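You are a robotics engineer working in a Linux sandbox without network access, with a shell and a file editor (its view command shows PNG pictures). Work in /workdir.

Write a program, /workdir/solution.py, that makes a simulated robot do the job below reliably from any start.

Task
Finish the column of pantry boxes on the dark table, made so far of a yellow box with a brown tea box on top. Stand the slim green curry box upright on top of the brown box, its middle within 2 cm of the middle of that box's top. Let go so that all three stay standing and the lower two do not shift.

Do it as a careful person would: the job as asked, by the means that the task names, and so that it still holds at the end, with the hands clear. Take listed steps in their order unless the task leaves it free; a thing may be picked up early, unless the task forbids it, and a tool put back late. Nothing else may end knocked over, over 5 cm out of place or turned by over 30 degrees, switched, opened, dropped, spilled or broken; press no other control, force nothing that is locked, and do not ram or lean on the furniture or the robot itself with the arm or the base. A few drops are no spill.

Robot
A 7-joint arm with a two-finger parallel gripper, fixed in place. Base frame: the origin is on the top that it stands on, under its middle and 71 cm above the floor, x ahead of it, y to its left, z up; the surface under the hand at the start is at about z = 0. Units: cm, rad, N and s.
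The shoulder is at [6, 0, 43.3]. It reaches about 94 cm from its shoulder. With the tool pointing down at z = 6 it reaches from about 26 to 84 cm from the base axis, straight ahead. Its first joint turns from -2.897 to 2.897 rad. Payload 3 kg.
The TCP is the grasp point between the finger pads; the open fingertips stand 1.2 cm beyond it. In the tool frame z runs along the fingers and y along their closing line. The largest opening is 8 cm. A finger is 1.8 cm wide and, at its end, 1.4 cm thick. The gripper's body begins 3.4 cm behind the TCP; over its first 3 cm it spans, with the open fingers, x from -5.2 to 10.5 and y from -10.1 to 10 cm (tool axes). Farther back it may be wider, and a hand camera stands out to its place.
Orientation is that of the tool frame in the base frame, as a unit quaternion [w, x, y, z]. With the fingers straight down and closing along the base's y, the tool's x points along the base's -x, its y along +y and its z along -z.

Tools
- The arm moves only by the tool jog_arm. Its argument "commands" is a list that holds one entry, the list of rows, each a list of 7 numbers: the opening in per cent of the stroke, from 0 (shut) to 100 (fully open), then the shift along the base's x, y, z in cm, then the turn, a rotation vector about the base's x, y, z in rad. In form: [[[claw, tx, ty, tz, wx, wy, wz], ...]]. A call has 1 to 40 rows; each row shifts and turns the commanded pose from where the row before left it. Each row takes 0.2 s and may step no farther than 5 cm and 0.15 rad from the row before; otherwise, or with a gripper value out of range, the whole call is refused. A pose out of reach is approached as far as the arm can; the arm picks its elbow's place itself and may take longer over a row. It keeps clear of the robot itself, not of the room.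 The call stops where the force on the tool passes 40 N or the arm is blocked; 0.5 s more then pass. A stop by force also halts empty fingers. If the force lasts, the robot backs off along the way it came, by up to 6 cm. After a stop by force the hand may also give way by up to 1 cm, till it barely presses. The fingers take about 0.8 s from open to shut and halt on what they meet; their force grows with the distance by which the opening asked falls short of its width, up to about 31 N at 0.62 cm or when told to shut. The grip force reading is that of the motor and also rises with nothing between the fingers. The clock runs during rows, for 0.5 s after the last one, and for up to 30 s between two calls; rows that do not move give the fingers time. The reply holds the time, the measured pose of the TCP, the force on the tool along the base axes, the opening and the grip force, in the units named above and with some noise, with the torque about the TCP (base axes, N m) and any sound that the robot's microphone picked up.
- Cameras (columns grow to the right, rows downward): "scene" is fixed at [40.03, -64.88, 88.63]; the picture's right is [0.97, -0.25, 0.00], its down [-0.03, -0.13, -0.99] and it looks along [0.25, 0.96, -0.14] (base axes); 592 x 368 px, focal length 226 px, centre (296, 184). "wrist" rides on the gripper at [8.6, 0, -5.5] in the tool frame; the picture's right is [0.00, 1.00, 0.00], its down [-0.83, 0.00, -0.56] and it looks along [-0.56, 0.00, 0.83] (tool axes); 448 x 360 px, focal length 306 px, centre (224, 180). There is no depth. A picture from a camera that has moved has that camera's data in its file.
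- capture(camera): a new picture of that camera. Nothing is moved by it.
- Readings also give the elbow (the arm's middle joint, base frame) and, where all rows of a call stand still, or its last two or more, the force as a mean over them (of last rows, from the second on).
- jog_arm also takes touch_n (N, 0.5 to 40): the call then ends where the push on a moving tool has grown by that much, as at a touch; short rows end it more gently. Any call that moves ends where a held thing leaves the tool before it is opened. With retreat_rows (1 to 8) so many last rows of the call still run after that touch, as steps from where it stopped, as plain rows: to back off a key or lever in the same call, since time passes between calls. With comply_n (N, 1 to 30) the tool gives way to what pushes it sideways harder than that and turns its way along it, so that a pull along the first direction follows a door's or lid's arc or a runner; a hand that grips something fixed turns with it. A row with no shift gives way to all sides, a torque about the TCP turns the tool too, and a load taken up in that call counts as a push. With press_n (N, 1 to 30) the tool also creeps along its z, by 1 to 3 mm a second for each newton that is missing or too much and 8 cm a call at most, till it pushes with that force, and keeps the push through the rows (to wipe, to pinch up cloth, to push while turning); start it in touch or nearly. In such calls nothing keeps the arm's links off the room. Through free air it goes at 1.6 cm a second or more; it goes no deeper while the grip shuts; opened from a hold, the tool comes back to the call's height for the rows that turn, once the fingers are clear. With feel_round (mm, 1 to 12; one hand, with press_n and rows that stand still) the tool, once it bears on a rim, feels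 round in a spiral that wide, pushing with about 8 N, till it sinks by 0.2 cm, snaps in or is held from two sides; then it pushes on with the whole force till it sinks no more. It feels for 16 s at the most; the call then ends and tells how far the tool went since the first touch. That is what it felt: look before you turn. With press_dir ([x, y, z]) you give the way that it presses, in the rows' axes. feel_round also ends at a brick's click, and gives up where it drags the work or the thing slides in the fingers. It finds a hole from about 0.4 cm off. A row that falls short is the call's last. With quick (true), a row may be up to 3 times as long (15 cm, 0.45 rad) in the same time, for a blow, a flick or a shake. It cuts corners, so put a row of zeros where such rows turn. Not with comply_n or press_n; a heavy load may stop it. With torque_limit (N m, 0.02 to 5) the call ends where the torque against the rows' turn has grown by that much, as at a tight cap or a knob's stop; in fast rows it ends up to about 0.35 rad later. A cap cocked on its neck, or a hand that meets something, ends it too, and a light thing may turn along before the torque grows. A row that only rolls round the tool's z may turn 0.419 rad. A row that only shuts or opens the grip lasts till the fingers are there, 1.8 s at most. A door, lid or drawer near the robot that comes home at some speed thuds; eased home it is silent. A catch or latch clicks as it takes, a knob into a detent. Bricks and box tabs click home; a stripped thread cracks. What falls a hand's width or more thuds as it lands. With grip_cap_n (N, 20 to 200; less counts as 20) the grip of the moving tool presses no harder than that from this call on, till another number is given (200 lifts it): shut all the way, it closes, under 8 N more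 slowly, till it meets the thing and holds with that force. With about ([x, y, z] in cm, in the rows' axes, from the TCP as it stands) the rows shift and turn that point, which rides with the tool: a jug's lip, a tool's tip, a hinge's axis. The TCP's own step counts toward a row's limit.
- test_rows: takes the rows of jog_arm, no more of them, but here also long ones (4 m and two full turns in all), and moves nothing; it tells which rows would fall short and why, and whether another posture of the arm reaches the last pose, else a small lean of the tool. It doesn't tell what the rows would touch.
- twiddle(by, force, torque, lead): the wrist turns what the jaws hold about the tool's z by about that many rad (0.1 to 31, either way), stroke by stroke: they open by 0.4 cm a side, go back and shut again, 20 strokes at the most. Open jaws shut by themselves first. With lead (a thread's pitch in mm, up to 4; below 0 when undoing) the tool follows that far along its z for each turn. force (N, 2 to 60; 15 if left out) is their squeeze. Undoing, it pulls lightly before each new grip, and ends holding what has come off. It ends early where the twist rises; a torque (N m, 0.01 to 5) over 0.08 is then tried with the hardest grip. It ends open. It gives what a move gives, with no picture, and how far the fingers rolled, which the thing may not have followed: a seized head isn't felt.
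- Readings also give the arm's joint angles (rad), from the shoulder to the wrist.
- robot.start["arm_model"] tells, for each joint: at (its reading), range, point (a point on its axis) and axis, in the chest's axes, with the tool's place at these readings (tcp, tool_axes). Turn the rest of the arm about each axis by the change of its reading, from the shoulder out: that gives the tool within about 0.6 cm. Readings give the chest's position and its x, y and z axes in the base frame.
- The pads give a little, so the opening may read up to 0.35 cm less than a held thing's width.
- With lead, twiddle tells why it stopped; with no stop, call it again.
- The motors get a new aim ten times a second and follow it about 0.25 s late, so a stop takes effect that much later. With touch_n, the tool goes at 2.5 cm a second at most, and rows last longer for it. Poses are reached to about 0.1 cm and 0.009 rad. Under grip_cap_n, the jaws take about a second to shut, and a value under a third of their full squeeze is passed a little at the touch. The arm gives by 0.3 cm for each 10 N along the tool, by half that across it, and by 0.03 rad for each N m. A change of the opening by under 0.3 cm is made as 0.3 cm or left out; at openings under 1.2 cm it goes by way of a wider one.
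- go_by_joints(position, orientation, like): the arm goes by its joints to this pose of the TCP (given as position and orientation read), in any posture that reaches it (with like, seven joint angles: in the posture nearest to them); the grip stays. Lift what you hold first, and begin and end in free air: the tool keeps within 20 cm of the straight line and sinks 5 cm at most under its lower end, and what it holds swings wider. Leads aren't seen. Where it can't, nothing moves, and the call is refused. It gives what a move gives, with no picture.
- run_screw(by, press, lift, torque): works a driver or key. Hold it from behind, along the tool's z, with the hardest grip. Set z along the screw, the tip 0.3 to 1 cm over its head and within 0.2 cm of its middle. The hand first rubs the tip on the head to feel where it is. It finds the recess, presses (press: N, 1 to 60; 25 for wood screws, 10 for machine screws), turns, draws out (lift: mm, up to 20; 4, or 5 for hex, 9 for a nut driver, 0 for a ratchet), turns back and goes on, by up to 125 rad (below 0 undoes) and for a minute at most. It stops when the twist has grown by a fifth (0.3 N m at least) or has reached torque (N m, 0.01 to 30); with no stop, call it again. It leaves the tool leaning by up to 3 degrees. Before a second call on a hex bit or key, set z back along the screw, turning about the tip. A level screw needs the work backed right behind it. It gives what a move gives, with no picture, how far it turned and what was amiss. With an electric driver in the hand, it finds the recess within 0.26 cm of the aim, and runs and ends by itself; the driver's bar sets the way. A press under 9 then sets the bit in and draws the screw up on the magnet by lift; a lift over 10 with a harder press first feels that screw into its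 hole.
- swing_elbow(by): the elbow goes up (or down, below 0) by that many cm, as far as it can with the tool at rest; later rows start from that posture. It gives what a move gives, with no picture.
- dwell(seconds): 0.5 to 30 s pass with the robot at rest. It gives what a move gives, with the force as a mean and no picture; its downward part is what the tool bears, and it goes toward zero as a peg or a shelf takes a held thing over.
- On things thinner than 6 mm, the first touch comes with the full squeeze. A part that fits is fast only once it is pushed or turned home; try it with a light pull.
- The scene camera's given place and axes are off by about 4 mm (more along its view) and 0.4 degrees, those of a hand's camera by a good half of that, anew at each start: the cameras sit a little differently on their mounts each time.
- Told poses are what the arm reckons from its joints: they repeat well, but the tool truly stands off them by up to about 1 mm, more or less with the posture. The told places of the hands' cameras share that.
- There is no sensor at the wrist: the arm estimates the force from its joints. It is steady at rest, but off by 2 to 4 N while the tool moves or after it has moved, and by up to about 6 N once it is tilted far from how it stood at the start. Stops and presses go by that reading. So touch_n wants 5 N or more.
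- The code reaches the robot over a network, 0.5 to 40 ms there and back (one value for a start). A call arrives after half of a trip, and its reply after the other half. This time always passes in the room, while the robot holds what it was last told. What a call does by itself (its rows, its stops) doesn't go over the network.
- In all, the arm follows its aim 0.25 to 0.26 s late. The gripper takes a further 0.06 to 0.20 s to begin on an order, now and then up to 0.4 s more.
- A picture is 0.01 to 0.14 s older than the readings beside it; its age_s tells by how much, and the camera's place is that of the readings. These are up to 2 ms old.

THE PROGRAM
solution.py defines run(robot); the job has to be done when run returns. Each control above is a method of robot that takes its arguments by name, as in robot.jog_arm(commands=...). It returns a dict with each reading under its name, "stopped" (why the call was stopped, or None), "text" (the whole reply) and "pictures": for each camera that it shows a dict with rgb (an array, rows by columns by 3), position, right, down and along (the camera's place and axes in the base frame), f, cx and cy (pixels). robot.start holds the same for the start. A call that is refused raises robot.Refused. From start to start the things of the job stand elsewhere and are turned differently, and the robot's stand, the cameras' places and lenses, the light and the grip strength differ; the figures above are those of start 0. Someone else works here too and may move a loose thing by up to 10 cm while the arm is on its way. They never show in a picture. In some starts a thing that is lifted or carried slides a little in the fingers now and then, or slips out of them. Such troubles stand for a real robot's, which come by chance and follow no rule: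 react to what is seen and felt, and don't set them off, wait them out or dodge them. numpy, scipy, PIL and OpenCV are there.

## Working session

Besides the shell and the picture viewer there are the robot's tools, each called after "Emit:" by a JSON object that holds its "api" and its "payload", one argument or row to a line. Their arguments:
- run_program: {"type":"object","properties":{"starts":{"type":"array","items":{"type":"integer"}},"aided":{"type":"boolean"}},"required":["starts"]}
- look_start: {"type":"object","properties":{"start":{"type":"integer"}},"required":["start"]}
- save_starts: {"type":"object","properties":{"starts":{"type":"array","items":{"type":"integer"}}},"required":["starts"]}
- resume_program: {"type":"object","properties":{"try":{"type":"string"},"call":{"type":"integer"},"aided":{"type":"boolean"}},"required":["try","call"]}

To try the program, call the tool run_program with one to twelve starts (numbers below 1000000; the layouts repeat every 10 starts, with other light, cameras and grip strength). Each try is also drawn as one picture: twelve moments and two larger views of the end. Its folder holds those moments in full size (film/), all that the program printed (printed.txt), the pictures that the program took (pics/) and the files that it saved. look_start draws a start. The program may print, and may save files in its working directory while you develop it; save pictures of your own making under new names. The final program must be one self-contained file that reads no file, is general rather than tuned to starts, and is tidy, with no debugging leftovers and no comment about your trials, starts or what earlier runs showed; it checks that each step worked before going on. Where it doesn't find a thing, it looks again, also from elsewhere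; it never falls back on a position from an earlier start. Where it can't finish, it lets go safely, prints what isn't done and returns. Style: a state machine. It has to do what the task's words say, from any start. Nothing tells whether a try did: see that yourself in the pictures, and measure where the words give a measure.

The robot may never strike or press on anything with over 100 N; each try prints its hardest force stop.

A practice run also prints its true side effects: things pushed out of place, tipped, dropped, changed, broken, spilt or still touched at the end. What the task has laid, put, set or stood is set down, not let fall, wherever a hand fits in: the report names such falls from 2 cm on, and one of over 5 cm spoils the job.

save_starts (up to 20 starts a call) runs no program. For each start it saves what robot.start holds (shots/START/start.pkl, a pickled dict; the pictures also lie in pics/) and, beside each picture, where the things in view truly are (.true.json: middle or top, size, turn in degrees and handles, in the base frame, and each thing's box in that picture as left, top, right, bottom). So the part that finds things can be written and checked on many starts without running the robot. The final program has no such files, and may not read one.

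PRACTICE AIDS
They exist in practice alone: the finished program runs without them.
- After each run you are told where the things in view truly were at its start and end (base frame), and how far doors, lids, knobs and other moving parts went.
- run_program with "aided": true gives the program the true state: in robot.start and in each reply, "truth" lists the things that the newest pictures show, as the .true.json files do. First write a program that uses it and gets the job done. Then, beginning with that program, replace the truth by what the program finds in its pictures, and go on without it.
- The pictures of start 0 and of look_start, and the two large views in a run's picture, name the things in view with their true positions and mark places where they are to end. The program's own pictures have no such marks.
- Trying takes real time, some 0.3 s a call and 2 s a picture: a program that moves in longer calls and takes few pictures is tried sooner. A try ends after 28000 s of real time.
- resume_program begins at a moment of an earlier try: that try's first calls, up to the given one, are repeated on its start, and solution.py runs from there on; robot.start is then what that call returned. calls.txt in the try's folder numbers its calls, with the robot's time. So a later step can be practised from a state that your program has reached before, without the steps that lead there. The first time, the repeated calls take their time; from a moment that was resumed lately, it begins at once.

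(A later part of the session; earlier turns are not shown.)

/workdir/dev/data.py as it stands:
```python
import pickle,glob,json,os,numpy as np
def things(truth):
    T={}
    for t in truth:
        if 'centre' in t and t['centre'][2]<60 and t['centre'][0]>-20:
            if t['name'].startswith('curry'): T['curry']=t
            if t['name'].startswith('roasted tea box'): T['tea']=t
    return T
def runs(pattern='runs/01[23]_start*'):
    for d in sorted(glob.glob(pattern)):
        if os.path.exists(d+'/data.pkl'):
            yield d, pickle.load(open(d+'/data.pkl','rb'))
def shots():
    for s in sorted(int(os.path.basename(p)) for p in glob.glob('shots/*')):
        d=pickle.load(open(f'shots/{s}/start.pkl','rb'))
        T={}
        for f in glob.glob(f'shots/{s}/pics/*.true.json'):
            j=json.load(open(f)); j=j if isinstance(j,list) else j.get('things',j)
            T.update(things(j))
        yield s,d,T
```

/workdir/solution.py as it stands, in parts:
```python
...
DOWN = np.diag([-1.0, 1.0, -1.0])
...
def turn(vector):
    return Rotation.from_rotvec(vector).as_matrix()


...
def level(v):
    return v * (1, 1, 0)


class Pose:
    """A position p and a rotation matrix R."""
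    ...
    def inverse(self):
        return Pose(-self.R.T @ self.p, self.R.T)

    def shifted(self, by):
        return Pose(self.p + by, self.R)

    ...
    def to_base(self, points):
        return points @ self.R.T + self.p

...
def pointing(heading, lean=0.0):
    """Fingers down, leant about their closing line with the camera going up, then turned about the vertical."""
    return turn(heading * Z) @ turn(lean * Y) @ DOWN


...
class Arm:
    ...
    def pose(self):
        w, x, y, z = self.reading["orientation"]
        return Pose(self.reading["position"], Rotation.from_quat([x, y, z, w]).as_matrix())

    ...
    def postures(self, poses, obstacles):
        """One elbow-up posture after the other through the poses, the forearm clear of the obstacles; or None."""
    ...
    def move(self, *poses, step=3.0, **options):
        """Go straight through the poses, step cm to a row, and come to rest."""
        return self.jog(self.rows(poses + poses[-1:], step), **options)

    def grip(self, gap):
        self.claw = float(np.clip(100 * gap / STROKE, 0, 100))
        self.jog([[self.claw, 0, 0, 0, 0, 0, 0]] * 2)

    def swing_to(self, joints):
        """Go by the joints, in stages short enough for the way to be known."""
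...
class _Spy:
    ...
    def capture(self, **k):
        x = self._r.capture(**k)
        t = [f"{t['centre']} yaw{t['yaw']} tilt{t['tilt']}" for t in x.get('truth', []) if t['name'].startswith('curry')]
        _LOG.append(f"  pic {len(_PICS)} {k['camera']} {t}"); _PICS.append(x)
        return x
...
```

```bash
cd /workdir && cat src/b_vision.py; cat dev/trace.py; cat dev/sum.py; cat dev/lib.py
```

```text
# ---------------------------------------------------------------- pictures and box models

def ramp(x, zero, one):
    return np.clip((x - zero) / (one - zero), 0, 1)


def bilinear(table, layer, u, v):
    u, v = np.clip(u, 0, table.shape[2] - 1.001), np.clip(v, 0, table.shape[1] - 1.001)
    i, j = v.astype(int), u.astype(int)
    a, b, flat, row = v - i, u - j, table.ravel(), table.shape[2]
    k = (layer * table.shape[1] + i) * row + j
    return (1 - a) * ((1 - b) * flat[k] + b * flat[k + 1]) + a * ((1 - b) * flat[k + row] + b * flat[k + row + 1])


class Carton:
    """What a box looks like: six faces of one colour, with pale patches printed on them.

    A patch is (axis of its face, side, its span along the next axis, its span along the one after),
    in halves of the box's size. Its glossy faces may mirror the colour of a neighbour.
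    """

    def __init__(self, size, colour, mirrored, prints):
        self.size, self.colour, self.mirrored = size, colour, mirrored
        faces = [(axis, side, (-1, 1), (-1, 1)) for axis in range(3) for side in (-1, 1)]
        self.quads = np.array([self.quad(*patch) for patch in faces + prints])
        self.printed = np.arange(len(self.quads)) >= len(faces)
        # For each side of a patch, the face beyond it; -1 where it runs within a face.
        middles = (self.quads + np.roll(self.quads, -1, 1)) / size
        self.beyond = np.array([[next((k for k, (axis, side, *_) in enumerate(faces)
                                       if axis != patch[0] and np.isclose(middle[axis], side)), -1) for middle in sides]
                                for patch, sides in zip(faces + prints, middles)])

    def quad(self, axis, side, first, second):
        corners = np.zeros((4, 3))
        corners[:, axis] = side
        corners[:, (axis + 1) % 3] = np.array(first)[[0, 1, 1, 0]]
        corners[:, (axis + 2) % 3] = np.array(second)[[0, 0, 1, 1]]
        return corners[::-side] * self.size / 2


BANDS_AND_LABELS = [(0, -1, (-1, 1), (0.85, 1)), (0, 1, (-1, 1), (0.85, 1)), (2, 1, (0.85, 1), (-1, 1)),
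                    (1, -1, (-0.25, 0.88), (-0.87, 0.87)), (1, -1, (-0.85, -0.4), (-0.5, 0.5))]
CURRY_BOX = Carton(CURRY, "green", None,
                   BANDS_AND_LABELS + [(1, 1, (0, 0.46), (-0.68, 0.68)), (1, 1, (-0.6, -0.18), (-1, 1))])
TEA_BOX = Carton(TEA, "brown", "yellow", BANDS_AND_LABELS + [(1, 1, (-0.08, 1), (-1, 1))])
BARLEY_BOX = Carton(BARLEY, "yellow", "brown", [])


class View:
    """One picture: its camera, how green, brown, yellow or pale each pixel is, and its edges."""

    def __init__(self, picture, hand=()):
        self.pose = Pose(picture["position"], np.transpose([picture[k] for k in ("right", "down", "along")]))
        self.f, self.centre = picture["f"], np.array([picture["cx"], picture["cy"]])
        rgb = cv2.GaussianBlur(np.float32(picture["rgb"]) / 255, (0, 0), 0.7)
        hue, sat, val = cv2.split(cv2.cvtColor(rgb, cv2.COLOR_RGB2HSV))
        lit = ramp(val, 0.04, 0.08)
        self.colour = {"green": ramp(hue, 58, 70) * ramp(hue, 125, 108) * ramp(sat, 0.16, 0.34) * lit,
                       "brown": ramp(hue, 6, 12) * ramp(hue, 37, 32) * ramp(sat, 0.38, 0.52) * lit,
                       "yellow": ramp(hue, 34, 39) * ramp(hue, 62, 55) * ramp(sat, 0.36, 0.48) * lit}
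        self.pale = ramp(val, 0.25, 0.45) * ramp(sat, 0.52, 0.4)
        self.hand = self.cover(hand)
        gx, gy = (cv2.Sobel(np.log(rgb + 0.1), cv2.CV_32F, *order) / 8 for order in ((1, 0), (0, 1)))
        self.edges = np.pad([(gx * gx).mean(2), (gx * gy).mean(2), (gy * gy).mean(2)], ((0, 0), (1, 1), (1, 1)))

    def project(self, points):
        local = self.pose.to_local(points)
        return self.centre + self.f * local[..., :2] / np.maximum(local[..., 2:], 0.5)

    def cover(self, boxes):
        """The pixels that these boxes may hide."""
        mask = np.zeros(self.pale.shape, np.uint8)
        for box in boxes:
            points = box.skin(2.0)
            points = points[self.pose.to_local(points)[:, 2] > 1]
            if len(points) > 2:
                cv2.fillConvexPoly(mask, cv2.convexHull(self.project(points).astype(np.int32)), 1)
        return cv2.dilate(mask, np.ones((7, 7))) > 0

    def shows_near(self, colour, points):
        """Which of the points have some of that colour within a few cm of them in the picture."""
        sums, (u, v) = cv2.integral(self.colour[colour])[None], self.project(points).T
        r = 4 * self.f / np.maximum(self.pose.to_local(points)[:, 2], 5)
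        return sum(a * b * bilinear(sums, 0, u + a * r, v + b * r) for a in (-1, 1) for b in (-1, 1)) > 0.15 * r * r


class Match:
    """Scores poses of one carton in one view, by the colours inside its faces and the edges around them."""

    def __init__(self, view, carton, occluders=()):
        self.view, self.carton = view, carton
        colour, pale = view.colour[carton.colour], view.pale
        plain = colour + (1 - colour) * (np.maximum(0.8 * pale, view.colour.get(carton.mirrored, 0)) - 1)
        printed = (1 - colour) * (0.8 * pale - 0.4) - 0.8 * colour
        clear = ~(view.cover(occluders) | view.hand) | (colour > 0.5)
        layers = np.array([plain, printed - plain, np.ones_like(plain)]) * clear
        self.sums = np.array([cv2.integral(layer, sdepth=cv2.CV_64F) for layer in layers])

    def outlines(self, p, R):
        """The patches that face the camera: pose index, whether printed, corners and sides in pixels,
        and how surely each side shows as an edge."""
        quads = self.view.project(np.einsum("hij,qcj->hqci", R, self.carton.quads, optimize=True) + p[:, None, None])
        sides = np.roll(quads, -1, 2) - quads
        facing = (quads[..., 0] * sides[..., 1] - quads[..., 1] * sides[..., 0]).sum(2) > 0
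        which, patch = np.nonzero(facing)
        printed, beyond = self.carton.printed[patch], self.carton.beyond[patch]
        weights = np.where(printed[:, None], 0.7 * (beyond < 0), np.where(facing[which[:, None], beyond], 0.25, 1))
        return which, printed, quads[which, patch], sides[which, patch], weights

    def inside(self, layer, corners, sides, steps):
        """Sum of a layer within each outline, from its summed-area table."""
        t = np.linspace(0, 1, steps + 1)
        u, v = corners[..., :1] + sides[..., :1] * (t[1:] + t[:-1]) / 2, corners[..., 1:] + sides[..., 1:] * t
        layer = np.reshape(layer, (-1, 1, 1)).astype(int)
        return (bilinear(self.sums, layer, u, v[..., 1:]) - bilinear(self.sums, layer, u, v[..., :-1])).sum((1, 2))

    def along(self, corners, sides, steps):
        """How many pixels of each side lie on an edge that runs its way."""
        t = (np.arange(steps) + 0.5) / steps
        du, dv = sides[..., :1], sides[..., 1:]
        xx, xy, yy = (bilinear(self.view.edges, k, corners[..., :1] + du * t + 0.5, corners[..., 1:] + dv * t + 0.5)
                      for k in range(3))
        length = np.hypot(du, dv) + 1e-6
        across = np.sqrt(np.maximum(xx * dv * dv - 2 * xy * du * dv + yy * du * du, 0)) / length
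        return (across / (across + 0.04) * length).mean(2)

    def score(self, p, R, edge_weight=0):
        steps = 12 if edge_weight else 5
        which, printed, corners, sides, weights = self.outlines(p, R)
        total = self.inside(printed, corners, sides, steps)
        if edge_weight:
            total += edge_weight * (weights * self.along(corners, sides, steps)).sum(1)
        return np.bincount(which, total, len(p))

    def support(self, pose):
        """How well colours and edges bear the pose out (1 at best), and the share of the box that is in view."""
        _, printed, corners, sides, weights = self.outlines(pose.p[None], pose.R[None])
        seen = self.inside(2, corners, sides, 12)
        area = (corners[..., 0] * sides[..., 1] - corners[..., 1] * sides[..., 0]).sum(1) / 2
        colours = self.inside(printed, corners, sides, 12).sum() / max(seen @ np.where(printed, -0.6, 1), 1)
        edges = (weights * self.along(corners, sides, 24)).sum() / max((weights * np.linalg.norm(sides, axis=2)).sum(), 1)
        return colours, edges, seen[~printed].sum() / max(area[~printed].sum(), 1)


# ---------------------------------------------------------------- finding the boxes

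Sighting = namedtuple("Sighting", "pose colours edges in_view")

PLACES = np.array([(x, y) for x in range(-100, 101, 2) for y in range(-100, 101, 2) if 20 < np.hypot(x, y) < 105], float)
HALF_TURNS = [np.diag(signs) for signs in ((1, 1, 1), (-1, -1, 1), (1, -1, -1), (-1, 1, -1))]
UPRIGHT, ON_EDGE, FLAT = np.eye(3), turn(Y * np.pi / 2), turn(X * np.pi / 2)


def climb(score, start, spread, rounds=6, count=120):
    """Maximise a score by sampling ever more closely around the best tries."""
    random = np.random.default_rng(0)
    best, mean, cov = np.array(start, float), np.array(start, float), np.diag(np.square(spread))
    for _ in range(rounds):
        tries = np.vstack([best, random.multivariate_normal(mean, cov, count)])
        elite = tries[np.argsort(-score(tries))[:count // 8]]
        cov = 0.25 * cov + 0.75 * (elite - mean).T @ (elite - mean) / len(elite)
        best, mean = elite[0], elite.mean(0)
    return best


def score_of(score, pose, edge_weight=0):
    return score(pose.p[None], pose.R[None], edge_weight)[0]


def slide_to_fit(score, pose, spread, edge_weight=0, count=120):
    """The best pose that a shift on the level and a turn about the vertical make of this one."""
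    def poses(x):
        return pose.p + level(x), turn(x[:, 2:] * Z) @ pose.R
    p, R = poses(climb(lambda x: score(*poses(x), edge_weight), np.zeros(3), spread * np.array([1, 1, 0.2]), 6, count)[None])
    return Pose(p[0], R[0])


def scan(score, view, colour, z, rest, flips, places=PLACES):
    """Rough poses of a box that rests that way with its middle at height z, one for each way round."""
    places = np.c_[places, np.full(len(places), z)]
    places = places[view.shows_near(colour, places)]
    if not len(places):
        return []
    turns = turn(np.outer(np.arange(6) * np.pi / 6, Z)) @ rest
    p, R = np.repeat(places, len(turns), 0), np.tile(turns, (len(places), 1, 1))
    best = [np.argmax(score(p, R @ flip)) for flip in flips]
    return [slide_to_fit(score, Pose(p[k], R[k] @ flip), 1.0) for k, flip in zip(best, flips)]


def column_of(tea):
    """The tea box at that pose and the barley box under it."""
    return [Box(tea, TEA), Box(tea.shifted(-Z * (TEA[2] + BARLEY[2]) / 2), BARLEY)]


def find_column(view, known=None, occluders=(), places=PLACES):
    """The best sighting of a brown box on a yellow one, or None. Its pose is the brown box's."""
    tea, barley = Match(view, TEA_BOX, occluders), Match(view, BARLEY_BOX, occluders)

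    def score(p, R, edge_weight=0):
        upper, lower = tea.score(p, R, edge_weight), barley.score(p - Z * (TEA[2] + BARLEY[2]) / 2, R, edge_weight)
        return upper + lower + 2 * np.minimum(np.minimum(upper, lower), 0)

    poses = scan(score, view, "brown", COLUMN_TOP - TEA[2] / 2, UPRIGHT, HALF_TURNS[:2], places) + [known] * bool(known)
    if not poses:
        return None
    pose = max((slide_to_fit(score, pose, 0.5, 12, 200) for pose in poses), key=lambda pose: score_of(score, pose, 12))
    pose = max((slide_to_fit(tea.score, Pose(pose.p, pose.R @ flip), 0.4, 8) for flip in HALF_TURNS[:2]),
               key=lambda pose: score_of(tea.score, pose, 1))
    return Sighting(pose, *tea.support(pose))


def find_curry(view, tea=None, known=None):
    """The best sighting of the curry box, standing or lying on the table or on the column, or None."""
    match = Match(view, CURRY_BOX, column_of(tea) if tea else ())
    if known:
        pose = slide_to_fit(match.score, slide_to_fit(match.score, known, 0.7), 0.3, 4)
        sighting = Sighting(pose, *match.support(pose))
        if sighting.colours > 0.7 and apart(pose, known) < 1:
            return sighting
    poses = []
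    for rest, flips in ((UPRIGHT, HALF_TURNS[:2]), (ON_EDGE, HALF_TURNS), (FLAT, HALF_TURNS)):
        rise = np.abs(rest[2]) @ CURRY / 2
        poses += scan(match.score, view, "green", TABLE + rise, rest, flips)
        if tea:
            on_top = tea.p[:2] + np.array(list(itertools.product((-2, 0, 2), repeat=2)))
            poses += [pose for pose in scan(match.score, view, "green", COLUMN_TOP + rise, rest, flips, on_top)
                      if np.linalg.norm(level(pose.p - tea.p)) < 5]
    if not poses:
        return None
    pose = slide_to_fit(match.score, max(poses, key=lambda pose: score_of(match.score, pose)), 0.3, 4)
    return Sighting(pose, *match.support(pose))


def find_held(view, tool, hold):
    """A sighting of the curry box, in the tool frame, after it may have slid or swung between the pads."""
    match = Match(view, CURRY_BOX)

    def poses(x):
        swing = turn(x[:, 3:] * Y)
        return tool.to_base(x[:, :3] + swing @ hold.p), tool.R @ swing @ hold.R

    def fit(swing):
        x = climb(lambda x: match.score(*poses(x)), np.zeros(4), (1.0, 0.3, 1.2, swing), 8, 300)
        x = climb(lambda x: match.score(*poses(x), 4), x, (0.2, 0.1, 0.3, swing / 6), 8, 200)
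        p, R = poses(x[None])
        pose = Pose(p[0], R[0])
        return Sighting(tool.inverse() @ pose, *match.support(pose)), score_of(match.score, pose, 4)

    (slid, slid_score), (swung, swung_score) = fit(0.0), fit(0.25)
    return swung if swung_score > slid_score + 0.012 * abs(slid_score) else slid


import pickle as _pickle
_LOG = []
def _fmt(s):
    if s is None: return 'None'
    rv = np.degrees(Rotation.from_matrix(s.pose.R).as_rotvec())
    return f"{s.pose.p} rot{rv.round()} c{s.colours:.2f} e{s.edges:.2f} v{s.in_view:.2f}"
def _wrap(name):
    f = globals()[name]
    def g(*a, **k):
        r = f(*a, **k); _LOG.append(f"   {name} {_fmt(r)}"); return r
    globals()[name] = g
for _n in ('find_curry', 'find_column', 'find_held'): _wrap(_n)
def _state(name):
    f = getattr(Job, name)
    def g(self, *a, **k):
        _LOG.append(f"{name} t={self.arm.reading['clock']} tcp={self.arm.pose.p} gap={self.arm.gap} j={self.arm.joints}")
        return f(self, *a, **k)
    g.__name__ = name
    setattr(Job, name, g)
for _n in [n for n in 'survey approach take lift carry place verify put_back back_off stand_up let_go release pull_in raise_box'.split() if hasattr(Job, n)]: _state(_n)
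_jog = Arm.jog
def _j(self, rows, **o):
    r = _jog(self, rows, **o)
    if not r: _LOG.append(f"   STOP {self.pose.p} F={self.reading['wrist_force']} {str(self.reading['stopped'] or self.reading['text'][-250:])[:150]}")
    return r
Arm.jog = _j
class _Spy:
    def __init__(self, robot): self._r = robot
    def __getattr__(self, n): return getattr(self._r, n)
    def capture(self, **k):
        x = self._r.capture(**k)
        t = [f"{t['centre']} yaw{t['yaw']} tilt{t['tilt']}" for t in x.get('truth', []) if t['name'].startswith('curry')]
        _LOG.append(f"  pic {len(_PICS)} {k['camera']} {t}"); _PICS.append(x)
        return x
_PICS = []
def run(robot):
    np.set_printoptions(suppress=True, precision=2, linewidth=200)
    try: Job(_Spy(robot)).run()
    finally:
        open('trace.txt', 'w').write('\n'.join(_LOG) + '\n'); _pickle.dump(_PICS, open('pics.pkl', 'wb'))
import sys,glob,re
for d in sorted(glob.glob(sys.argv[1])):
    try: L=open(d+'/trace.txt').read().splitlines()
    except Exception as e: print(d,'no trace'); continue
    print(d.split('/')[-1],' '.join(l.split()[0][:4] for l in L if l and not l.startswith(' ')))
    if len(sys.argv)>2:
        for l in L:
            if re.search(sys.argv[2],l): print('    ',l[:140].strip())
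import sys,time; sys.path.insert(0,'/workdir/dev')
from data import *
for f in sorted(glob.glob('/workdir/src/[abc]_*.py')): exec(open(f).read())
np.set_printoptions(suppress=True,precision=2,linewidth=170)
def toolpose(r):
    w,x,y,z=r['orientation']; return Pose(r['position'],Rotation.from_quat([x,y,z,w]).as_matrix())
def draw(pic,V,boxes):
    im=pic['rgb'][...,::-1].copy()
    for b in boxes:
        c=V.project(b.corners())
        for i,j in itertools.combinations(range(8),2):
            if bin(i^j).count('1')==1: cv2.line(im,tuple((c[i]*16-8).astype(int)),tuple((c[j]*16-8).astype(int)),(255,0,255) if i&j&1 else (0,0,255),1,cv2.LINE_AA,4)
    return im
```

```bash
cd /workdir && python dev/sum.py 'runs/023_*'; for s in 211 216 218 220 221; do echo == $s; cut -c1-170 runs/023_start$s/trace.txt | head -50; done; ls runs/023_start211
```

```text
023_start211 surv appr take lift carr back surv stan let_
023_start212 surv appr take lift carr plac rele veri
023_start213 surv appr take lift carr plac rele veri
023_start214 surv appr take lift carr plac rele veri
023_start215 surv appr take lift carr plac rele veri
023_start216 surv appr take lift carr back surv let_
023_start217 surv appr take lift carr plac rele veri
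023_start218 surv appr take lift carr plac back surv stan let_
023_start219 surv appr take lift put_ rele surv appr take lift carr plac rele veri
023_start220 surv appr take lift carr back surv stan let_
023_start221 surv appr take lift put_ rele surv appr take lift put_ rele surv appr take lift carr plac back surv stan let_
023_start222 surv appr take lift carr back surv appr take lift carr plac rele veri
== 211
survey t=0.0 tcp=[43.59 21.93 55.17] gap=7.99 j=[ 0.48 -0.4   0.04  2.17  0.02  1.36  0.52]
   find_curry [22.15 56.58  8.  ] rot[0. 0. 1.] c0.85 e0.76 v1.00
   find_column [30.16 49.88 21.  ] rot[  -0.   -0. -179.] c-0.06 e0.76 v1.00
  pic 0 wrist []
   find_column [29.66 50.12 21.  ] rot[ 0.  0. -0.] c0.75 e0.80 v1.00
   find_curry [21.59 56.78  8.  ] rot[ 0.  0. -0.] c0.89 e0.78 v1.00
approach t=7.3 tcp=[34.85 53.21 56.43] gap=7.99 j=[ 0.95  0.05  0.2   1.71 -0.3   1.27 -1.91]
  pic 1 wrist []
   find_curry [21.58 56.81  8.  ] rot[0. 0. 0.] c0.98 e0.82 v1.00
  pic 2 wrist []
   find_curry [21.63 56.81  8.  ] rot[ 0.  0. -0.] c0.95 e0.76 v1.00
take t=19.7 tcp=[20.61 56.85 13.18] gap=7.99 j=[ 1.26  0.62  0.05  2.05 -0.07  0.47 -1.77]
  pic 3 wrist []
   find_held [ 0.99 -0.12  5.23] rot[180.   0.   0.] c0.93 e0.50 v0.67
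lift t=21.2 tcp=[20.61 56.84 13.18] gap=2.81 j=[ 1.26  0.62  0.05  2.05 -0.07  0.47 -1.77]
  pic 4 wrist []
   find_held [ 0.97 -0.09  5.24] rot[180.   0.   0.] c0.92 e0.50 v0.67
carry t=23.2 tcp=[20.3  57.15 16.19] gap=2.81 j=[ 1.26  0.55  0.06  2.06 -0.07  0.53 -1.77]
   STOP [22.41 59.07 32.76] F=[-0.8, 0.4, -1.7] stopped in row 9: the held thing left the tool; the commanded pose is now the measured one
back_off t=25.6 tcp=[22.41 59.07 32.76] gap=0.0 j=[ 1.23  0.3   0.08  1.94 -0.03  0.89 -1.82]
survey t=28.5 tcp=[22.41 59.03 38.76] gap=7.99 j=[ 1.21  0.23  0.09  1.88 -0.02  1.03 -1.82]
  pic 5 scene []
   find_curry [14.33 64.46  8.  ] rot[ 0.  0. 84.] c0.51 e0.31 v0.72
  pic 6 wrist []
   find_column [29.63 50.07 21.  ] rot[ 0.  0. -1.] c0.74 e0.77 v1.00
   find_curry [ 8.49 65.17  1.4 ] rot[-72. -64.  64.] c0.85 e0.81 v1.00
stand_up t=31.0 tcp=[30.74 57.32 56.43] gap=7.99 j=[ 1.18  0.13  0.07  1.6  -0.3   1.33 -1.83]
let_go t=31.0 tcp=[30.74 57.32 56.43] gap=7.99 j=[ 1.18  0.13  0.07  1.6  -0.3   1.33 -1.83]
== 216
survey t=0.0 tcp=[ 5.36 47.42 57.83] gap=8.0 j=[ 0.97 -0.32  0.52  1.99  0.16  1.44  1.45]
   find_curry [19.58 61.22  8.  ] rot[ 0.  0. -0.] c0.91 e0.82 v1.00
   find_column [30.65 50.25 21.  ] rot[0. 0. 0.] c0.66 e0.79 v1.00
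  pic 0 wrist []
   find_column [29.92 49.95 21.  ] rot[0. 0. 0.] c0.73 e0.77 v1.00
   find_curry [18.62 60.96  8.  ] rot[0. 0. 0.] c0.89 e0.81 v1.00
approach t=8.5 tcp=[33.82 55.77 56.4 ] gap=8.0 j=[ 1.12  0.12  0.07  1.62 -0.29  1.3  -1.89]
  pic 1 wrist []
   find_curry [18.89 60.94  8.  ] rot[0. 0. 0.] c0.97 e0.83 v1.00
  pic 2 wrist []
   find_curry [18.88 60.86  8.  ] rot[0. 0. 0.] c0.97 e0.76 v1.00
take t=22.1 tcp=[18.9  60.88 13.26] gap=8.0 j=[ 1.34  0.69  0.02  1.91 -0.02  0.55 -1.78]
  pic 3 wrist []
   find_held [0.05 0.06 5.1 ] rot[180.   0.  -0.] c0.94 e0.50 v0.55
lift t=23.6 tcp=[18.9  60.88 13.27] gap=2.78 j=[ 1.34  0.69  0.02  1.91 -0.02  0.55 -1.78]
  pic 4 wrist []
   find_held [0.04 0.08 5.14] rot[180.   0.  -0.] c0.93 e0.50 v0.55
carry t=25.5 tcp=[18.52 61.22 16.25] gap=2.78 j=[ 1.34  0.63  0.03  1.92 -0.03  0.6  -1.77]
   STOP [29.82 61.01 44.67] F=[-0.4, 1.7, -0.7] stopped in row 15: the held thing left the tool; the commanded pose is now the measured one
back_off t=29.3 tcp=[29.82 61.01 44.67] gap=0.0 j=[ 1.23  0.32 -0.04  1.6   0.02  1.22 -1.96]
survey t=31.9 tcp=[29.79 61.01 50.68] gap=8.0 j=[ 1.22  0.31 -0.02  1.46  0.01  1.37 -1.96]
  pic 5 scene []
   find_curry [18.28 46.63  1.4 ] rot[-88. -23.  23.] c0.31 e0.24 v0.64
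  pic 6 wrist []
   find_column [29.92 49.93 21.  ] rot[ 0.  0. -0.] c0.73 e0.74 v1.00
   find_curry [48.18 61.76  1.4 ] rot[-83. -40.  40.] c0.30 e0.31 v0.90
  pic 7 wrist []
   find_column [30.04 49.97 21.  ] rot[0. 0. 0.] c0.81 e0.83 v1.00
   find_curry [43.51 67.3   1.4 ] rot[-90.  -1.   1.] c0.28 e0.37 v0.93
  pic 8 wrist []
   find_column [ -2.31 112.38  21.  ] rot[  0.   0. 100.] c-0.00 e0.36 v-0.00
   find_curry None
  pic 9 wrist []
   find_column [30.01 50.35 21.  ] rot[ 0.  0. -1.] c0.24 e0.81 v1.00
   find_curry None
  pic 10 wrist []
   find_column [-24.58  66.21  21.  ] rot[ 0.  0. -1.] c-0.20 e0.42 v0.64
   find_curry None
  pic 11 wrist []
   find_column [29.82 50.04 21.  ] rot[0. 0. 1.] c0.71 e0.76 v1.00
   find_curry None
  pic 12 wrist []
   find_column [30.02 50.05 21.  ] rot[  -0.   -0. -177.] c0.19 e0.28 v0.23
   find_curry None
  pic 13 wrist []
   find_column [33.08 50.29 21.  ] rot[  0.   0. 156.] c0.60 e0.38 v0.25
   find_curry None
  pic 14 wrist []
   find_column [103.65  37.98  21.  ] rot[  0.   0. -13.] c0.00 e0.22 v-0.00
   find_curry None
== 218
survey t=0.0 tcp=[34.29 36.19 60.  ] gap=8.0 j=[ 0.86 -0.31  0.04  1.97  0.01  1.48  0.9 ]
   find_curry [22.7  69.31  8.  ] rot[ 0.  0. -0.] c0.78 e0.77 v1.00
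   find_column [30.79 50.28 21.  ] rot[ 0.  0. -1.] c0.40 e0.79 v1.00
  pic 0 wrist []
   find_column [30.15 50.04 21.  ] rot[ 0.  0. -0.] c0.72 e0.79 v1.00
   find_curry [21.94 69.01  8.  ] rot[0. 0. 0.] c0.88 e0.79 v1.00
approach t=8.2 tcp=[35.42 59.76 56.42] gap=8.0 j=[ 1.14  0.27  0.06  1.42 -0.29  1.35 -1.89]
  pic 1 wrist []
   find_curry [22.1  68.88  8.  ] rot[ 0.  0. -0.] c0.97 e0.80 v1.00
  pic 2 wrist []
   find_curry [22.05 68.83  8.  ] rot[0. 0. 0.] c0.97 e0.74 v1.00
take t=21.4 tcp=[22.1  68.75 13.23] gap=8.0 j=[ 1.34  0.89 -0.    1.5   0.    0.74 -1.8 ]
  pic 3 wrist []
   find_held [ 0.09 -0.14  4.98] rot[180.  -0.   1.] c0.93 e0.50 v0.53
lift t=22.9 tcp=[22.05 68.75 13.23] gap=2.78 j=[ 1.35  0.89 -0.01  1.51 -0.01  0.74 -1.79]
  pic 4 wrist []
   find_held [ 0.07 -0.17  5.02] rot[180.  -0.   1.] c0.93 e0.50 v0.53
carry t=24.8 tcp=[21.94 69.11 16.22] gap=2.78 j=[ 1.36  0.84 -0.02  1.51  0.01  0.78 -1.8 ]
  pic 5 wrist []
   find_held [ 0.07 -0.16  4.98] rot[180.  -0.   1.] c0.92 e0.50 v0.53
   find_column [30.25 50.01 21.  ] rot[ 0.  0. -0.] c0.77 e0.76 v1.00
place t=29.0 tcp=[30.16 60.85 44.56] gap=2.78 j=[ 1.22  0.32 -0.03  1.6   0.01  1.22 -1.95]
   STOP [30.13 53.31 44.51] F=[0.9, 0.3, -0.2] stopped in row 5: the held thing left the tool; the commanded pose is now the measured one
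back_off t=31.5 tcp=[30.13 53.31 44.51] gap=0.0 j=[ 1.18  0.1  -0.04  1.91 -0.    1.13 -1.99]
survey t=34.2 tcp=[30.09 53.28 50.52] gap=7.97 j=[ 1.17  0.07 -0.02  1.79 -0.    1.28 -1.99]
  pic 6 scene []
   find_curry [30.58 67.16  1.4 ] rot[-90.  -1.   1.] c0.72 e0.66 v0.14
  pic 7 wrist []
   find_column [30.1  50.04 21.  ] rot[ 0.  0. -0.] c0.72 e0.78 v1.00
   find_curry [29.98 66.76  1.4 ] rot[-90.   0.  -0.] c0.90 e0.83 v1.00
stand_up t=36.8 tcp=[34.83 59.43 56.44] gap=7.97 j=[ 1.21  0.25 -0.02  1.44 -0.28  1.35 -1.9 ]
let_go t=36.8 tcp=[34.83 59.43 56.44] gap=7.97 j=[ 1.21  0.25 -0.02  1.44 -0.28  1.35 -1.9 ]
== 220
survey t=0.0 tcp=[16.59 47.13 55.87] gap=8.0 j=[ 1.31 -0.25  0.04  2.01  0.01  1.38  1.34]
   find_curry [11.86 65.43  8.  ] rot[0. 0. 2.] c0.63 e0.78 v1.00
   find_column [ 38.72 117.61  21.  ] rot[  0.   0. -88.] c0.81 e0.42 v1.00
  pic 0 wrist []
   find_column [25.04 49.87 21.  ] rot[0. 0. 0.] c0.86 e0.81 v1.00
   find_curry [12.2  65.17  8.  ] rot[ 0.  0. -5.] c0.93 e0.76 v1.00
approach t=8.6 tcp=[20.52 65.32 49.91] gap=8.0 j=[ 1.35  0.33  0.09  1.49 -0.34  1.31 -1.61]
  pic 1 wrist []
   find_curry [12.02 65.08  8.  ] rot[ 0.  0. -1.] c0.96 e0.83 v1.00
  pic 2 wrist []
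   find_curry [12.05 65.14  8.  ] rot[ 0.  0. -0.] c0.91 e0.71 v1.00
take t=19.4 tcp=[12.03 65.06 13.24] gap=8.0 j=[ 1.41  0.76  0.07  1.78 -0.09  0.61 -1.59]
  pic 3 wrist []
   find_held [-0.13  0.07  5.45] rot[180.  -0.   1.] c0.92 e0.55 v0.60
lift t=20.9 tcp=[12.02 65.07 13.25] gap=2.78 j=[ 1.41  0.76  0.07  1.78 -0.09  0.61 -1.59]
  pic 4 wrist []
   find_held [-0.16  0.04  5.47] rot[180.  -0.   1.] c0.92 e0.55 v0.60
carry t=23.0 tcp=[11.73 65.4  16.2 ] gap=2.78 j=[ 1.43  0.7   0.06  1.78 -0.07  0.66 -1.6 ]
   STOP [15.3  64.78 32.27] F=[0.6, -2.2, 2.5] stopped in row 9: the held thing left the tool; the commanded pose is now the measured one
back_off t=25.5 tcp=[15.3  64.78 32.27] gap=0.0 j=[ 1.37  0.42  0.07  1.77 -0.04  0.94 -1.68]
survey t=28.3 tcp=[15.33 64.74 38.33] gap=7.95 j=[ 1.35  0.36  0.09  1.71 -0.04  1.07 -1.68]
  pic 5 scene []
   find_curry [54.93 26.43  8.  ] rot[ 0.  0. -3.] c0.19 e0.23 v1.00
  pic 6 wrist []
   find_column [25.05 49.81 21.  ] rot[ 0.  0. -1.] c0.75 e0.76 v1.00
   find_curry [26.42 64.86  4.  ] rot[ 1. 90. -1.] c0.92 e0.80 v1.00
stand_up t=31.0 tcp=[27.27 57.5  56.44] gap=7.95 j=[ 1.27  0.1   0.03  1.63 -0.29  1.33 -1.78]
let_go t=31.0 tcp=[27.27 57.5  56.44] gap=7.95 j=[ 1.27  0.1   0.03  1.63 -0.29  1.33 -1.78]
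== 221
survey t=0.0 tcp=[44.26 29.83 59.73] gap=8.0 j=[ 0.61 -0.23  0.05  1.9   0.01  1.47  0.65]
   find_curry [21.87 55.12  8.  ] rot[0. 0. 2.] c0.18 e0.72 v1.00
  pic 0 wrist []
   find_column [30.14 50.15 21.  ] rot[ 0.  0. -3.] c0.78 e0.77 v1.00
   find_curry [22.04 56.76  8.  ] rot[ 0.  0. -1.] c0.89 e0.78 v1.00
approach t=7.2 tcp=[42.2  52.16 51.91] gap=8.0 j=[ 1.03  0.14  0.    1.72 -0.28  1.15 -2.02]
  pic 1 wrist []
   find_curry [21.88 56.78  8.  ] rot[ 0.  0. -0.] c0.98 e0.83 v1.00
  pic 2 wrist []
   find_curry [21.94 56.77  8.  ] rot[ 0.  0. -0.] c0.91 e0.63 v1.00
take t=18.6 tcp=[20.92 56.7  13.19] gap=8.0 j=[ 1.26  0.62  0.05  2.05 -0.06  0.48 -1.79]
  pic 3 wrist []
   find_held [ 0.87 -0.11  5.52] rot[-180.   -0.    0.] c0.94 e0.57 v0.72
lift t=20.1 tcp=[20.92 56.7  13.19] gap=2.8 j=[ 1.26  0.62  0.05  2.05 -0.06  0.47 -1.79]
  pic 4 wrist []
   find_held [ 0.53 -0.09  8.59] rot[-180.   -0.    0.] c0.91 e0.74 v1.00
put_back t=22.2 tcp=[20.6  56.97 16.31] gap=2.76 j=[ 1.26  0.55  0.06  2.06 -0.06  0.53 -1.78]
  pic 5 wrist []
   find_held [ 0.53 -0.08  8.59] rot[-180.   -0.    0.] c0.92 e0.74 v1.00
   STOP [20.72 56.94 16.32] F=[-0.9, -1.3, 0.1] stopped in row 4: the force on the tool changed by as much as was asked; the commanded pose now lies on the row's line, as
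  pic 6 wrist []
   find_held [ 0.57 -0.05  8.64] rot[-180.   -0.    0.] c0.92 e0.72 v1.00
release t=24.5 tcp=[20.72 56.94 16.32] gap=2.76 j=[ 1.25  0.55  0.06  2.06 -0.06  0.53 -1.78]
survey t=30.1 tcp=[20.71 57.02 35.98] gap=8.0 j=[ 1.19  0.2   0.13  2.01 -0.03  0.94 -1.8 ]
  pic 7 scene []
   find_curry [21.24 55.2   8.  ] rot[ 0.  0. -2.] c0.42 e0.73 v0.79
  pic 8 wrist []
   find_column [30.02 50.08 21.  ] rot[0. 0. 0.] c0.79 e0.82 v1.00
   find_curry [21.46 56.85  8.  ] rot[ 0.  0. -1.] c0.90 e0.81 v1.00
approach t=33.0 tcp=[34.43 53.6  56.22] gap=8.0 j=[ 1.09  0.06  0.07  1.7  -0.28  1.28 -1.91]
  pic 9 wrist []
   find_curry [21.32 56.86  8.  ] rot[ 0.  0. -0.] c0.97 e0.83 v1.00
  pic 10 wrist []
   find_curry [21.4  56.89  8.  ] rot[ 0.  0. -0.] c0.90 e0.62 v1.00
take t=44.8 tcp=[20.43 56.99 13.19] gap=8.0 j=[ 1.28  0.62  0.04  2.05 -0.04  0.47 -1.78]
  pic 11 wrist []
   find_held [ 0.84 -0.1   5.49] rot[-180.   -1.    0.] c0.94 e0.52 v0.70
lift t=46.3 tcp=[20.43 56.97 13.18] gap=2.8 j=[ 1.28  0.62  0.04  2.05 -0.05  0.48 -1.79]
  pic 12 wrist []
   find_held [ 0.23 -0.14  8.17] rot[-180.   -1.    0.] c0.90 e0.67 v0.98
put_back t=48.2 tcp=[20.   57.22 16.21] gap=2.8 j=[ 1.27  0.55  0.05  2.06 -0.05  0.53 -1.78]
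  pic 13 wrist []
   find_held [ 0.25 -0.14  8.18] rot[-180.   -1.    0.] c0.90 e0.67 v0.98
   STOP [21.18 56.77 15.82] F=[-0.1, 0.3, -2.4] stopped in row 14: the force on the tool changed by as much as was asked; the commanded pose now lies on the row's line, a
  pic 14 wrist []
   find_held [ 0.23 -0.15  8.16] rot[-180.   -1.    0.] c0.89 e0.68 v0.98
release t=52.3 tcp=[21.18 56.77 15.82] gap=2.8 j=[ 1.25  0.56  0.06  2.06 -0.05  0.52 -1.8 ]
survey t=57.6 tcp=[21.19 56.74 36.  ] gap=8.0 j=[ 1.19  0.19  0.13  2.01 -0.03  0.94 -1.82]
  pic 15 scene []
   find_curry [21.39 55.26  8.  ] rot[0. 0. 3.] c0.44 e0.73 v0.75
calls.txt
film
film.png
pics
pics.pkl
printed.txt
solution.py
trace.txt
```

```bash
cd /workdir && cut -c1-150 runs/023_start218/calls.txt | tail -16; cat dev/exp.py | head -80; cat dev/data.py
```

```text
11 18.1 s capture
12 21.4 s jog_arm
13 22.9 s jog_arm
14 22.9 s capture
15 24.8 s jog_arm
16 24.8 s capture
17 29.0 s jog_arm
18 29.0 s capture
19 31.5 s jog_arm
20 33.0 s jog_arm
21 34.2 s jog_arm
22 34.2 s capture
23 35.9 s go_by_joints
24 36.8 s jog_arm
25 36.8 s capture
26 39.0 s jog_arm

import pickle
def run(robot):
    np.set_printoptions(suppress=True,precision=2,linewidth=150)
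    arm = Arm(robot); log=[]
    def cap(n,c='wrist'):
        x=robot.capture(camera=c); log.append((n,x,arm.reading))
        t=[t for t in x['truth'] if 'curry' in t['name']]
        print(n,arm.pose.p,arm.gap,arm.reading['finger_force'],arm.reading['wrist_force'],bool(arm.reading['stopped']),t and (t[0]['centre'],t[0]['yaw'],t[0]['tilt']))
        return t and t[0]
    c=np.array([21.8,72.0,1.4]); R=turn(Z*-np.pi/2)@turn(Y*.7)@DOWN
    arm.grip(8)
    print(arm.move(Pose(c+[0,0,12],R)),arm.joints)
    roll=0.08
    Rr=turn(Y*-roll)@R
    tipA=np.array([-.9,4*np.sign(-R[0,1]),1.2])
    def at(x,z,R): return Pose(np.array([x,c[1],z])-R@tipA,R)
    arm.move(at(17.0,4,Rr),step=2)
    arm.move(at(17.0,2.4,Rr),step=.5,touch_n=6)
    arm.move(at(18.0,2.4,Rr),step=.3); cap('push')
    arm.move(at(18.2,2.4,R),step=.1,touch_n=25); cap('roll')
    arm.move(at(18.2,.4,R),step=.3,touch_n=25); cap('in')
    arm.grip(0); t=cap('shut')
    box=Pose(t['centre'],np.eye(3)); G=box.inverse()@arm.pose
    arm.move(arm.pose.shifted(Z*5),step=1); cap('lift')
    end=Pose([16,50,8],turn(Z*.5)@turn(X*-np.pi/2))@G
    print(arm.move(arm.pose.shifted(Z*15),end.shifted(Z*5),step=2)); cap('up')
    arm.move(end.shifted(-Z),step=.2,touch_n=5); cap('down')
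    arm.grip(8); cap('open')
    for k in range(4):
        arm.move(arm.pose.shifted(Z*1),step=.1); cap('out')
    pickle.dump(log,open('data.pkl','wb'))
import pickle,glob,json,os,numpy as np
def things(truth):
    T={}
    for t in truth:
        if 'centre' in t and t['centre'][2]<60 and t['centre'][0]>-20:
            if t['name'].startswith('curry'): T['curry']=t
            if t['name'].startswith('roasted tea box'): T['tea']=t
    return T
def runs(pattern='runs/01[23]_start*'):
    for d in sorted(glob.glob(pattern)):
        if os.path.exists(d+'/data.pkl'):
            yield d, pickle.load(open(d+'/data.pkl','rb'))
def shots():
    for s in sorted(int(os.path.basename(p)) for p in glob.glob('shots/*')):
        d=pickle.load(open(f'shots/{s}/start.pkl','rb'))
        T={}
        for f in glob.glob(f'shots/{s}/pics/*.true.json'):
            j=json.load(open(f)); j=j if isinstance(j,list) else j.get('things',j)
            T.update(things(j))
        yield s,d,T
```

```bash
cd /workdir && python - <<'E'
import pickle,cv2,numpy as np
ims=[]
for s,i in ((211,6),(218,7),(220,6),(221,-1),(216,7),(216,10)):
    P=pickle.load(open(f'runs/023_start{s}/pics.pkl','rb'))
    im=P[i]['pictures']['wrist']['rgb'][...,::-1].copy(); cv2.putText(im,str(s),(5,20),0,0.6,(0,0,255),2); ims.append(im)
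cv2.imwrite('pics/fallen.png',np.vstack([np.hstack(ims[:3]),np.hstack(ims[3:])]))
E
```

```text
(no output)
```

View /workdir/pics/fallen.png

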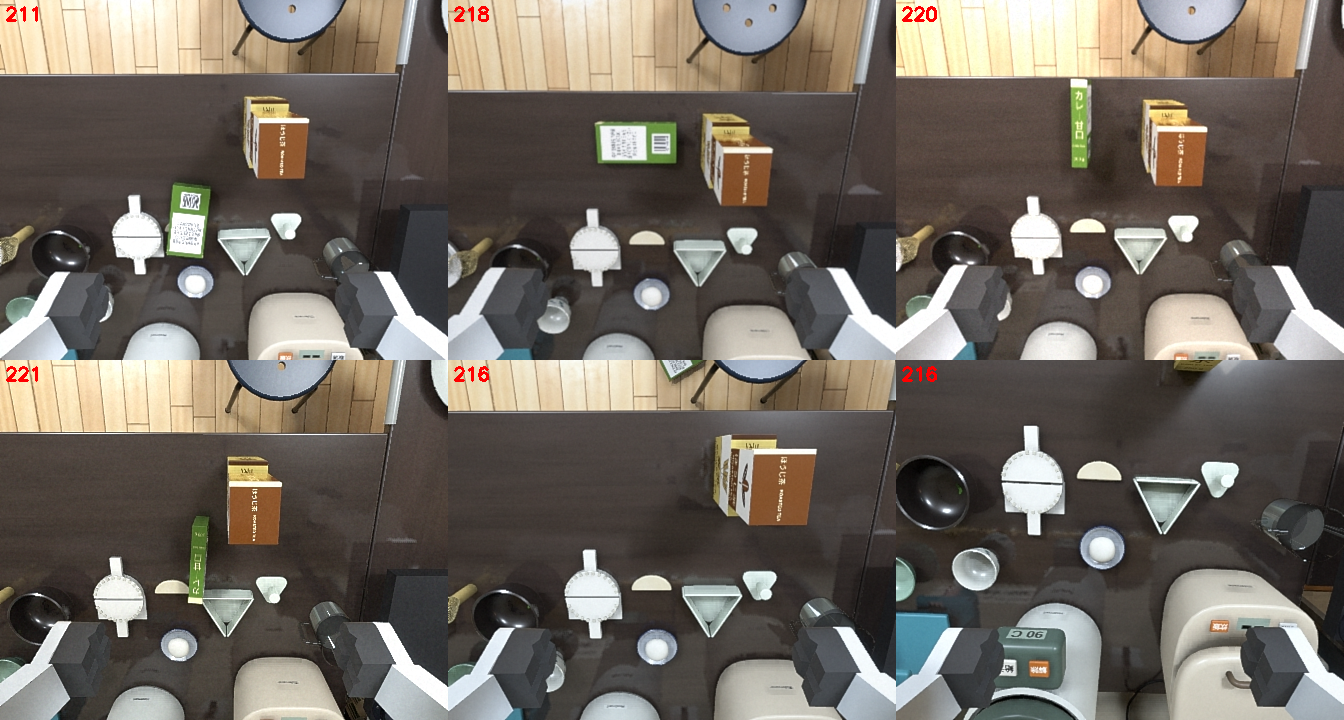

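```bash
cd /workdir && cat > dev/exp.py <<'E'

import pickle
def run(robot):
    np.set_printoptions(suppress=True,precision=2,linewidth=150)
    arm = Arm(robot); log=[]
    def cap(n,c='wrist'):
        x=robot.capture(camera=c); log.append((n,x,arm.reading))
        t=[t for t in x['truth'] if 'curry' in t['name']]
        print(n,arm.pose.p,arm.reading['wrist_force'],bool(arm.reading['stopped']),t and (t[0]['centre'],t[0]['yaw'],t[0]['tilt']))
        return t and t[0]
    t=cap('start'); c=np.array(t['centre'])
    push=-X
    roll=0.3
    R0=pointing(np.pi/2)   # closing axis along x
    R=turn(np.cross(push,Z)*roll)@R0
    tipA=np.array([0,4*np.sign(-R[:,1]@push),1.2])
    def at(s,z): return Pose(level(c)+push*s+Z*z-R@tipA,R)
    ch=arm.postures([at(-5,25),at(-5,1)],[]); print(ch)
    arm.swing_to(ch[0]); arm.move(at(-5,5)); arm.move(at(-5,.8),step=.5,touch_n=8); cap('down')
    arm.move(at(-3.9,.8),step=.2); cap('touch')
    h=.8; r=np.hypot(8,h); a0=np.arctan2(h,8)
    for k in range(1,9):
        ps=[]
        for j in range(1,5):
            th=(k-1+j/4)*np.radians(10); slide=min(th,0.5)*3
            ps.append(at(4.1+slide-r*np.cos(th+a0), r*np.sin(th+a0)))
        arm.move(*ps,step=.4); cap(k)
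    arm.move(arm.pose.shifted(Z*10)); cap('end')
    pickle.dump(log,open('data.pkl','wb'))
E
cat src/[ab]_*.py dev/exp.py > solution.py
```

```text
(no output)
```

Emit:
{"api": "resume_program", "payload": {
  "try": "023_start218",
  "call": 25,
  "aided": true
}}

```text
start 218: the program ran to its end; ended at 62 s after 26 calls; force stops 0; side effects: curry tipped; picture: runs/024_start218/film.png
truly, at the start (base frame, cm): curry roux box middle [21.8, 68.7, 8.0], turned 180.0 degrees; roasted tea box middle [30.0, 50.0, 21.0], turned 180.0 degrees
truly, at the end (base frame, cm): curry roux box middle [28.5, 66.4, 1.4], turned -180.0 degrees; roasted tea box middle [30.0, 50.0, 21.0], turned 180.0 degrees; barley tea box middle [30.0, 50.0, 7.5], turned 180.0 degrees; folded dumpling skin middle [7.5, 65.0, 0.4], turned 90.0 degrees; dumpling press middle [6.8, 77.0, 0.9], turned 90.0 degrees; dumpling press leaf middle [1.4, 77.0, 1.1], turned to -0.0 degrees (shut 0.0, open 180.0); cooked rice portion middle [-7.0, 64.0, 2.5], turned 90.0 degrees; soy sauce dish middle [-7.0, 64.0, 0.9], turned 90.0 degrees; matcha bowl middle [3.0, 92.0, 3.6], turned 90.0 degrees; bamboo tea whisk middle [6.0, 102.0, 5.2], turned 90.0 degrees; flowered tea cup middle [-11.0, 87.0, 2.8], turned 90.0 degrees
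truly, parts that move: dumpling press leaf turns from 0 (shut) to 180 (open) degrees: -0 at the start, -0 to -0 on the way, -0 at the end
start [34.83 59.43 56.44] [1.1, -0.7, 0.9] False ([29.9, 66.5, 1.4], -180.0, 90)
[array([ 1.11,  0.75,  0.04,  1.35,  0.27,  1.18, -0.55]), array([ 1.12,  1.21,  0.04,  1.16,  0.29,  0.91, -0.63])]
down [31.43 66.54  3.2 ] [-0.5, 1.3, 0.2] False ([29.9, 66.5, 1.4], -180.0, 90)
touch [30.33 66.52  3.12] [1.9, 0.5, 0.0] False ([29.7, 66.5, 1.4], 180.0, 90)
1 [29.53 66.51  4.53] [0.9, -0.6, -1.0] False ([28.9, 66.5, 1.4], -180.0, 90)
2 [28.6  66.52  5.82] [1.9, 0.4, -0.5] False ([28.5, 66.4, 1.4], -180.0, 90)
3 [27.29 66.49  6.96] [2.0, 0.1, 0.7] False ([28.5, 66.4, 1.4], -180.0, 90)
4 [26.52 66.49  8.14] [0.4, 1.2, 0.1] False ([28.5, 66.4, 1.4], -180.0, 90)
5 [25.32 66.5   8.93] [0.0, 0.3, 0.2] False ([28.5, 66.4, 1.4], -180.0, 90)
6 [24.14 66.46  9.62] [1.1, 0.5, -0.5] False ([28.5, 66.4, 1.4], -180.0, 90)
7 [22.81 66.57 10.13] [2.0, -0.1, 0.0] False ([28.5, 66.4, 1.4], -180.0, 90)
8 [21.45 66.49 10.34] [0.8, -1.1, 0.3] False ([28.5, 66.4, 1.4], -180.0, 90)
end [21.45 66.47 20.37] [0.6, 0.7, -0.6] False ([28.5, 66.4, 1.4], -180.0, 90)
```

```bash
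cd /workdir && cat > dev/exp.py <<'E'

import pickle
def run(robot):
    np.set_printoptions(suppress=True,precision=2,linewidth=150)
    arm = Arm(robot); log=[]
    def cap(n,c='wrist'):
        x=robot.capture(camera=c); log.append((n,x,arm.reading))
        t=[t for t in x['truth'] if 'curry' in t['name']]
        print(n,arm.pose.p,arm.gap,arm.reading['wrist_force'],bool(arm.reading['stopped']),t and (t[0]['centre'],t[0]['yaw'],t[0]['tilt']))
        return t and t[0]
    t=cap('start'); b=np.array(t['centre'])
    c=b+[0,-6.0,0]; R=turn(Z*-np.pi/2)@turn(Y*.7)@DOWN
    roll=0.08
    Rr=turn(Y*-roll)@R
    tipA=np.array([-.9,4*np.sign(-R[0,1]),1.2])
    def at(x,z,R): return Pose(np.array([c[0]-4+x,c[1],z])-R@tipA,R)
    ch=arm.postures([at(-1,30,Rr)],[]); print(ch); arm.swing_to(ch[0])
    arm.move(at(-.8,4,Rr),step=2)
    arm.move(at(-.8,2.4,Rr),step=.5,touch_n=6)
    arm.move(at(.2,2.4,Rr),step=.3); cap('push')
    arm.move(at(.4,2.4,R),step=.1,touch_n=25); cap('roll')
    arm.move(at(.4,.5,R),step=.3,touch_n=25); cap('in')
    arm.grip(0); t=cap('shut')
    box=Pose(t['centre'],np.eye(3)); G=box.inverse()@arm.pose
    arm.move(arm.pose.shifted(Z*5),step=1); cap('lift')
    end=Pose([19,66,8],turn(Z*.2)@turn(X*-np.pi/2))@G
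    print(arm.move(arm.pose.shifted(Z*15),end.shifted(Z*5),step=2)); cap('up')
    arm.move(end.shifted(-Z),step=.2,touch_n=5); cap('down')
    arm.grip(8); cap('open')
    base=arm.pose; axis=base.R[:,1]; pivot=base.to_base(np.array([0,0,.3])); n=0
    for k in range(6):
        ps=[]
        for s in (1,-1,1,-1,0):
            n+=1; T=turn(axis*.2*s)
            ps.append(Pose(pivot+T@(base.p-pivot)+Z*.14*n,T@base.R))
        arm.move(*ps,step=2.5); cap('out')
    arm.move(arm.pose.shifted(Z*8)); cap('end')
    pickle.dump(log,open('data.pkl','wb'))
E
cat src/[ab]_*.py dev/exp.py > solution.py
```

```text
(no output)
```

Emit:
{"api": "resume_program", "payload": {
  "try": "023_start218",
  "call": 25,
  "aided": true
}}

```text
start 218: the program ran to its end; ended at 80 s after 36 calls; force stops 2, the hardest at 47 N; side effects: curry tipped; picture: runs/025_start218/film.png
truly, at the start (base frame, cm): curry roux box middle [21.8, 68.7, 8.0], turned 180.0 degrees; roasted tea box middle [30.0, 50.0, 21.0], turned 180.0 degrees
truly, at the end (base frame, cm): curry roux box middle [29.9, 66.5, 1.4], turned -180.0 degrees; roasted tea box middle [30.4, 48.6, 21.0], turned 180.0 degrees; barley tea box middle [30.3, 50.2, 7.5], turned 180.0 degrees; folded dumpling skin middle [7.5, 65.0, 0.4], turned 90.0 degrees; dumpling press leaf middle [1.4, 77.0, 1.1], turned to -0.0 degrees (shut 0.0, open 180.0); matcha bowl middle [3.0, 92.0, 3.6], turned 90.0 degrees; bamboo tea whisk middle [6.0, 102.0, 5.2], turned 90.0 degrees; rice ball mould middle [1.8, 53.0, 2.0], turned 90.0 degrees
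truly, parts that move: dumpling press leaf turns from 0 (shut) to 180 (open) degrees: -0 at the start, -0 to -0 on the way, -0 at the end
start [34.82 59.44 56.45] 7.97 [1.1, -0.7, 0.9] False ([29.9, 66.5, 1.4], -180.0, 90)
[array([ 0.49,  0.41,  0.68,  2.27, -0.19, -0.11, -3.5 ])]
push [28.81 60.61 19.04] 7.97 [-0.1, -1.4, -0.6] True ([29.9, 66.5, 1.4], -180.0, 90)
roll [28.89 60.57 19.66] 7.97 [1.2, 0.0, 0.3] True ([29.9, 66.5, 1.4], -180.0, 90)
in [28.97 60.53 19.95] 7.97 [0.5, 1.1, 1.4] True ([29.9, 66.5, 1.4], -180.0, 90)
shut [28.98 60.53 19.94] 0.0 [0.2, 1.1, 1.3] False ([29.9, 66.5, 1.4], -180.0, 90)
lift [28.95 60.5  24.93] 0.0 [-0.2, -0.7, 1.8] False ([29.9, 66.5, 1.4], -180.0, 90)
False
up [20.52 73.97 27.8 ] 0.0 [1.3, 1.9, 0.0] False ([29.9, 66.5, 1.4], -180.0, 90)
down [20.32 73.9  27.53] 0.0 [1.3, 1.4, -1.3] False ([29.9, 66.5, 1.4], -180.0, 90)
open [20.31 73.88 27.5 ] 7.94 [0.8, 1.0, -1.5] False ([29.9, 66.5, 1.4], -180.0, 90)
out [20.27 73.87 27.68] 7.94 [1.7, -0.2, 0.1] False ([29.9, 66.5, 1.4], -180.0, 90)
out [20.28 73.76 28.35] 7.94 [2.5, 0.4, -1.4] False ([29.9, 66.5, 1.4], -180.0, 90)
out [20.32 73.69 29.16] 7.94 [2.5, 3.2, -1.3] False ([29.9, 66.5, 1.4], -180.0, 90)
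out [20.24 73.65 29.83] 7.94 [1.1, 2.2, -1.5] False ([29.9, 66.5, 1.4], -180.0, 90)
out [20.27 73.7  30.48] 7.94 [2.4, 1.8, -1.2] False ([29.9, 66.5, 1.4], -180.0, 90)
out [20.29 73.7  31.17] 7.94 [1.4, -0.7, -0.4] False ([29.9, 66.5, 1.4], -180.0, 90)
end [20.21 73.51 32.95] 7.94 [2.1, 1.4, -0.1] False ([29.9, 66.5, 1.4], -180.0, 90)
```

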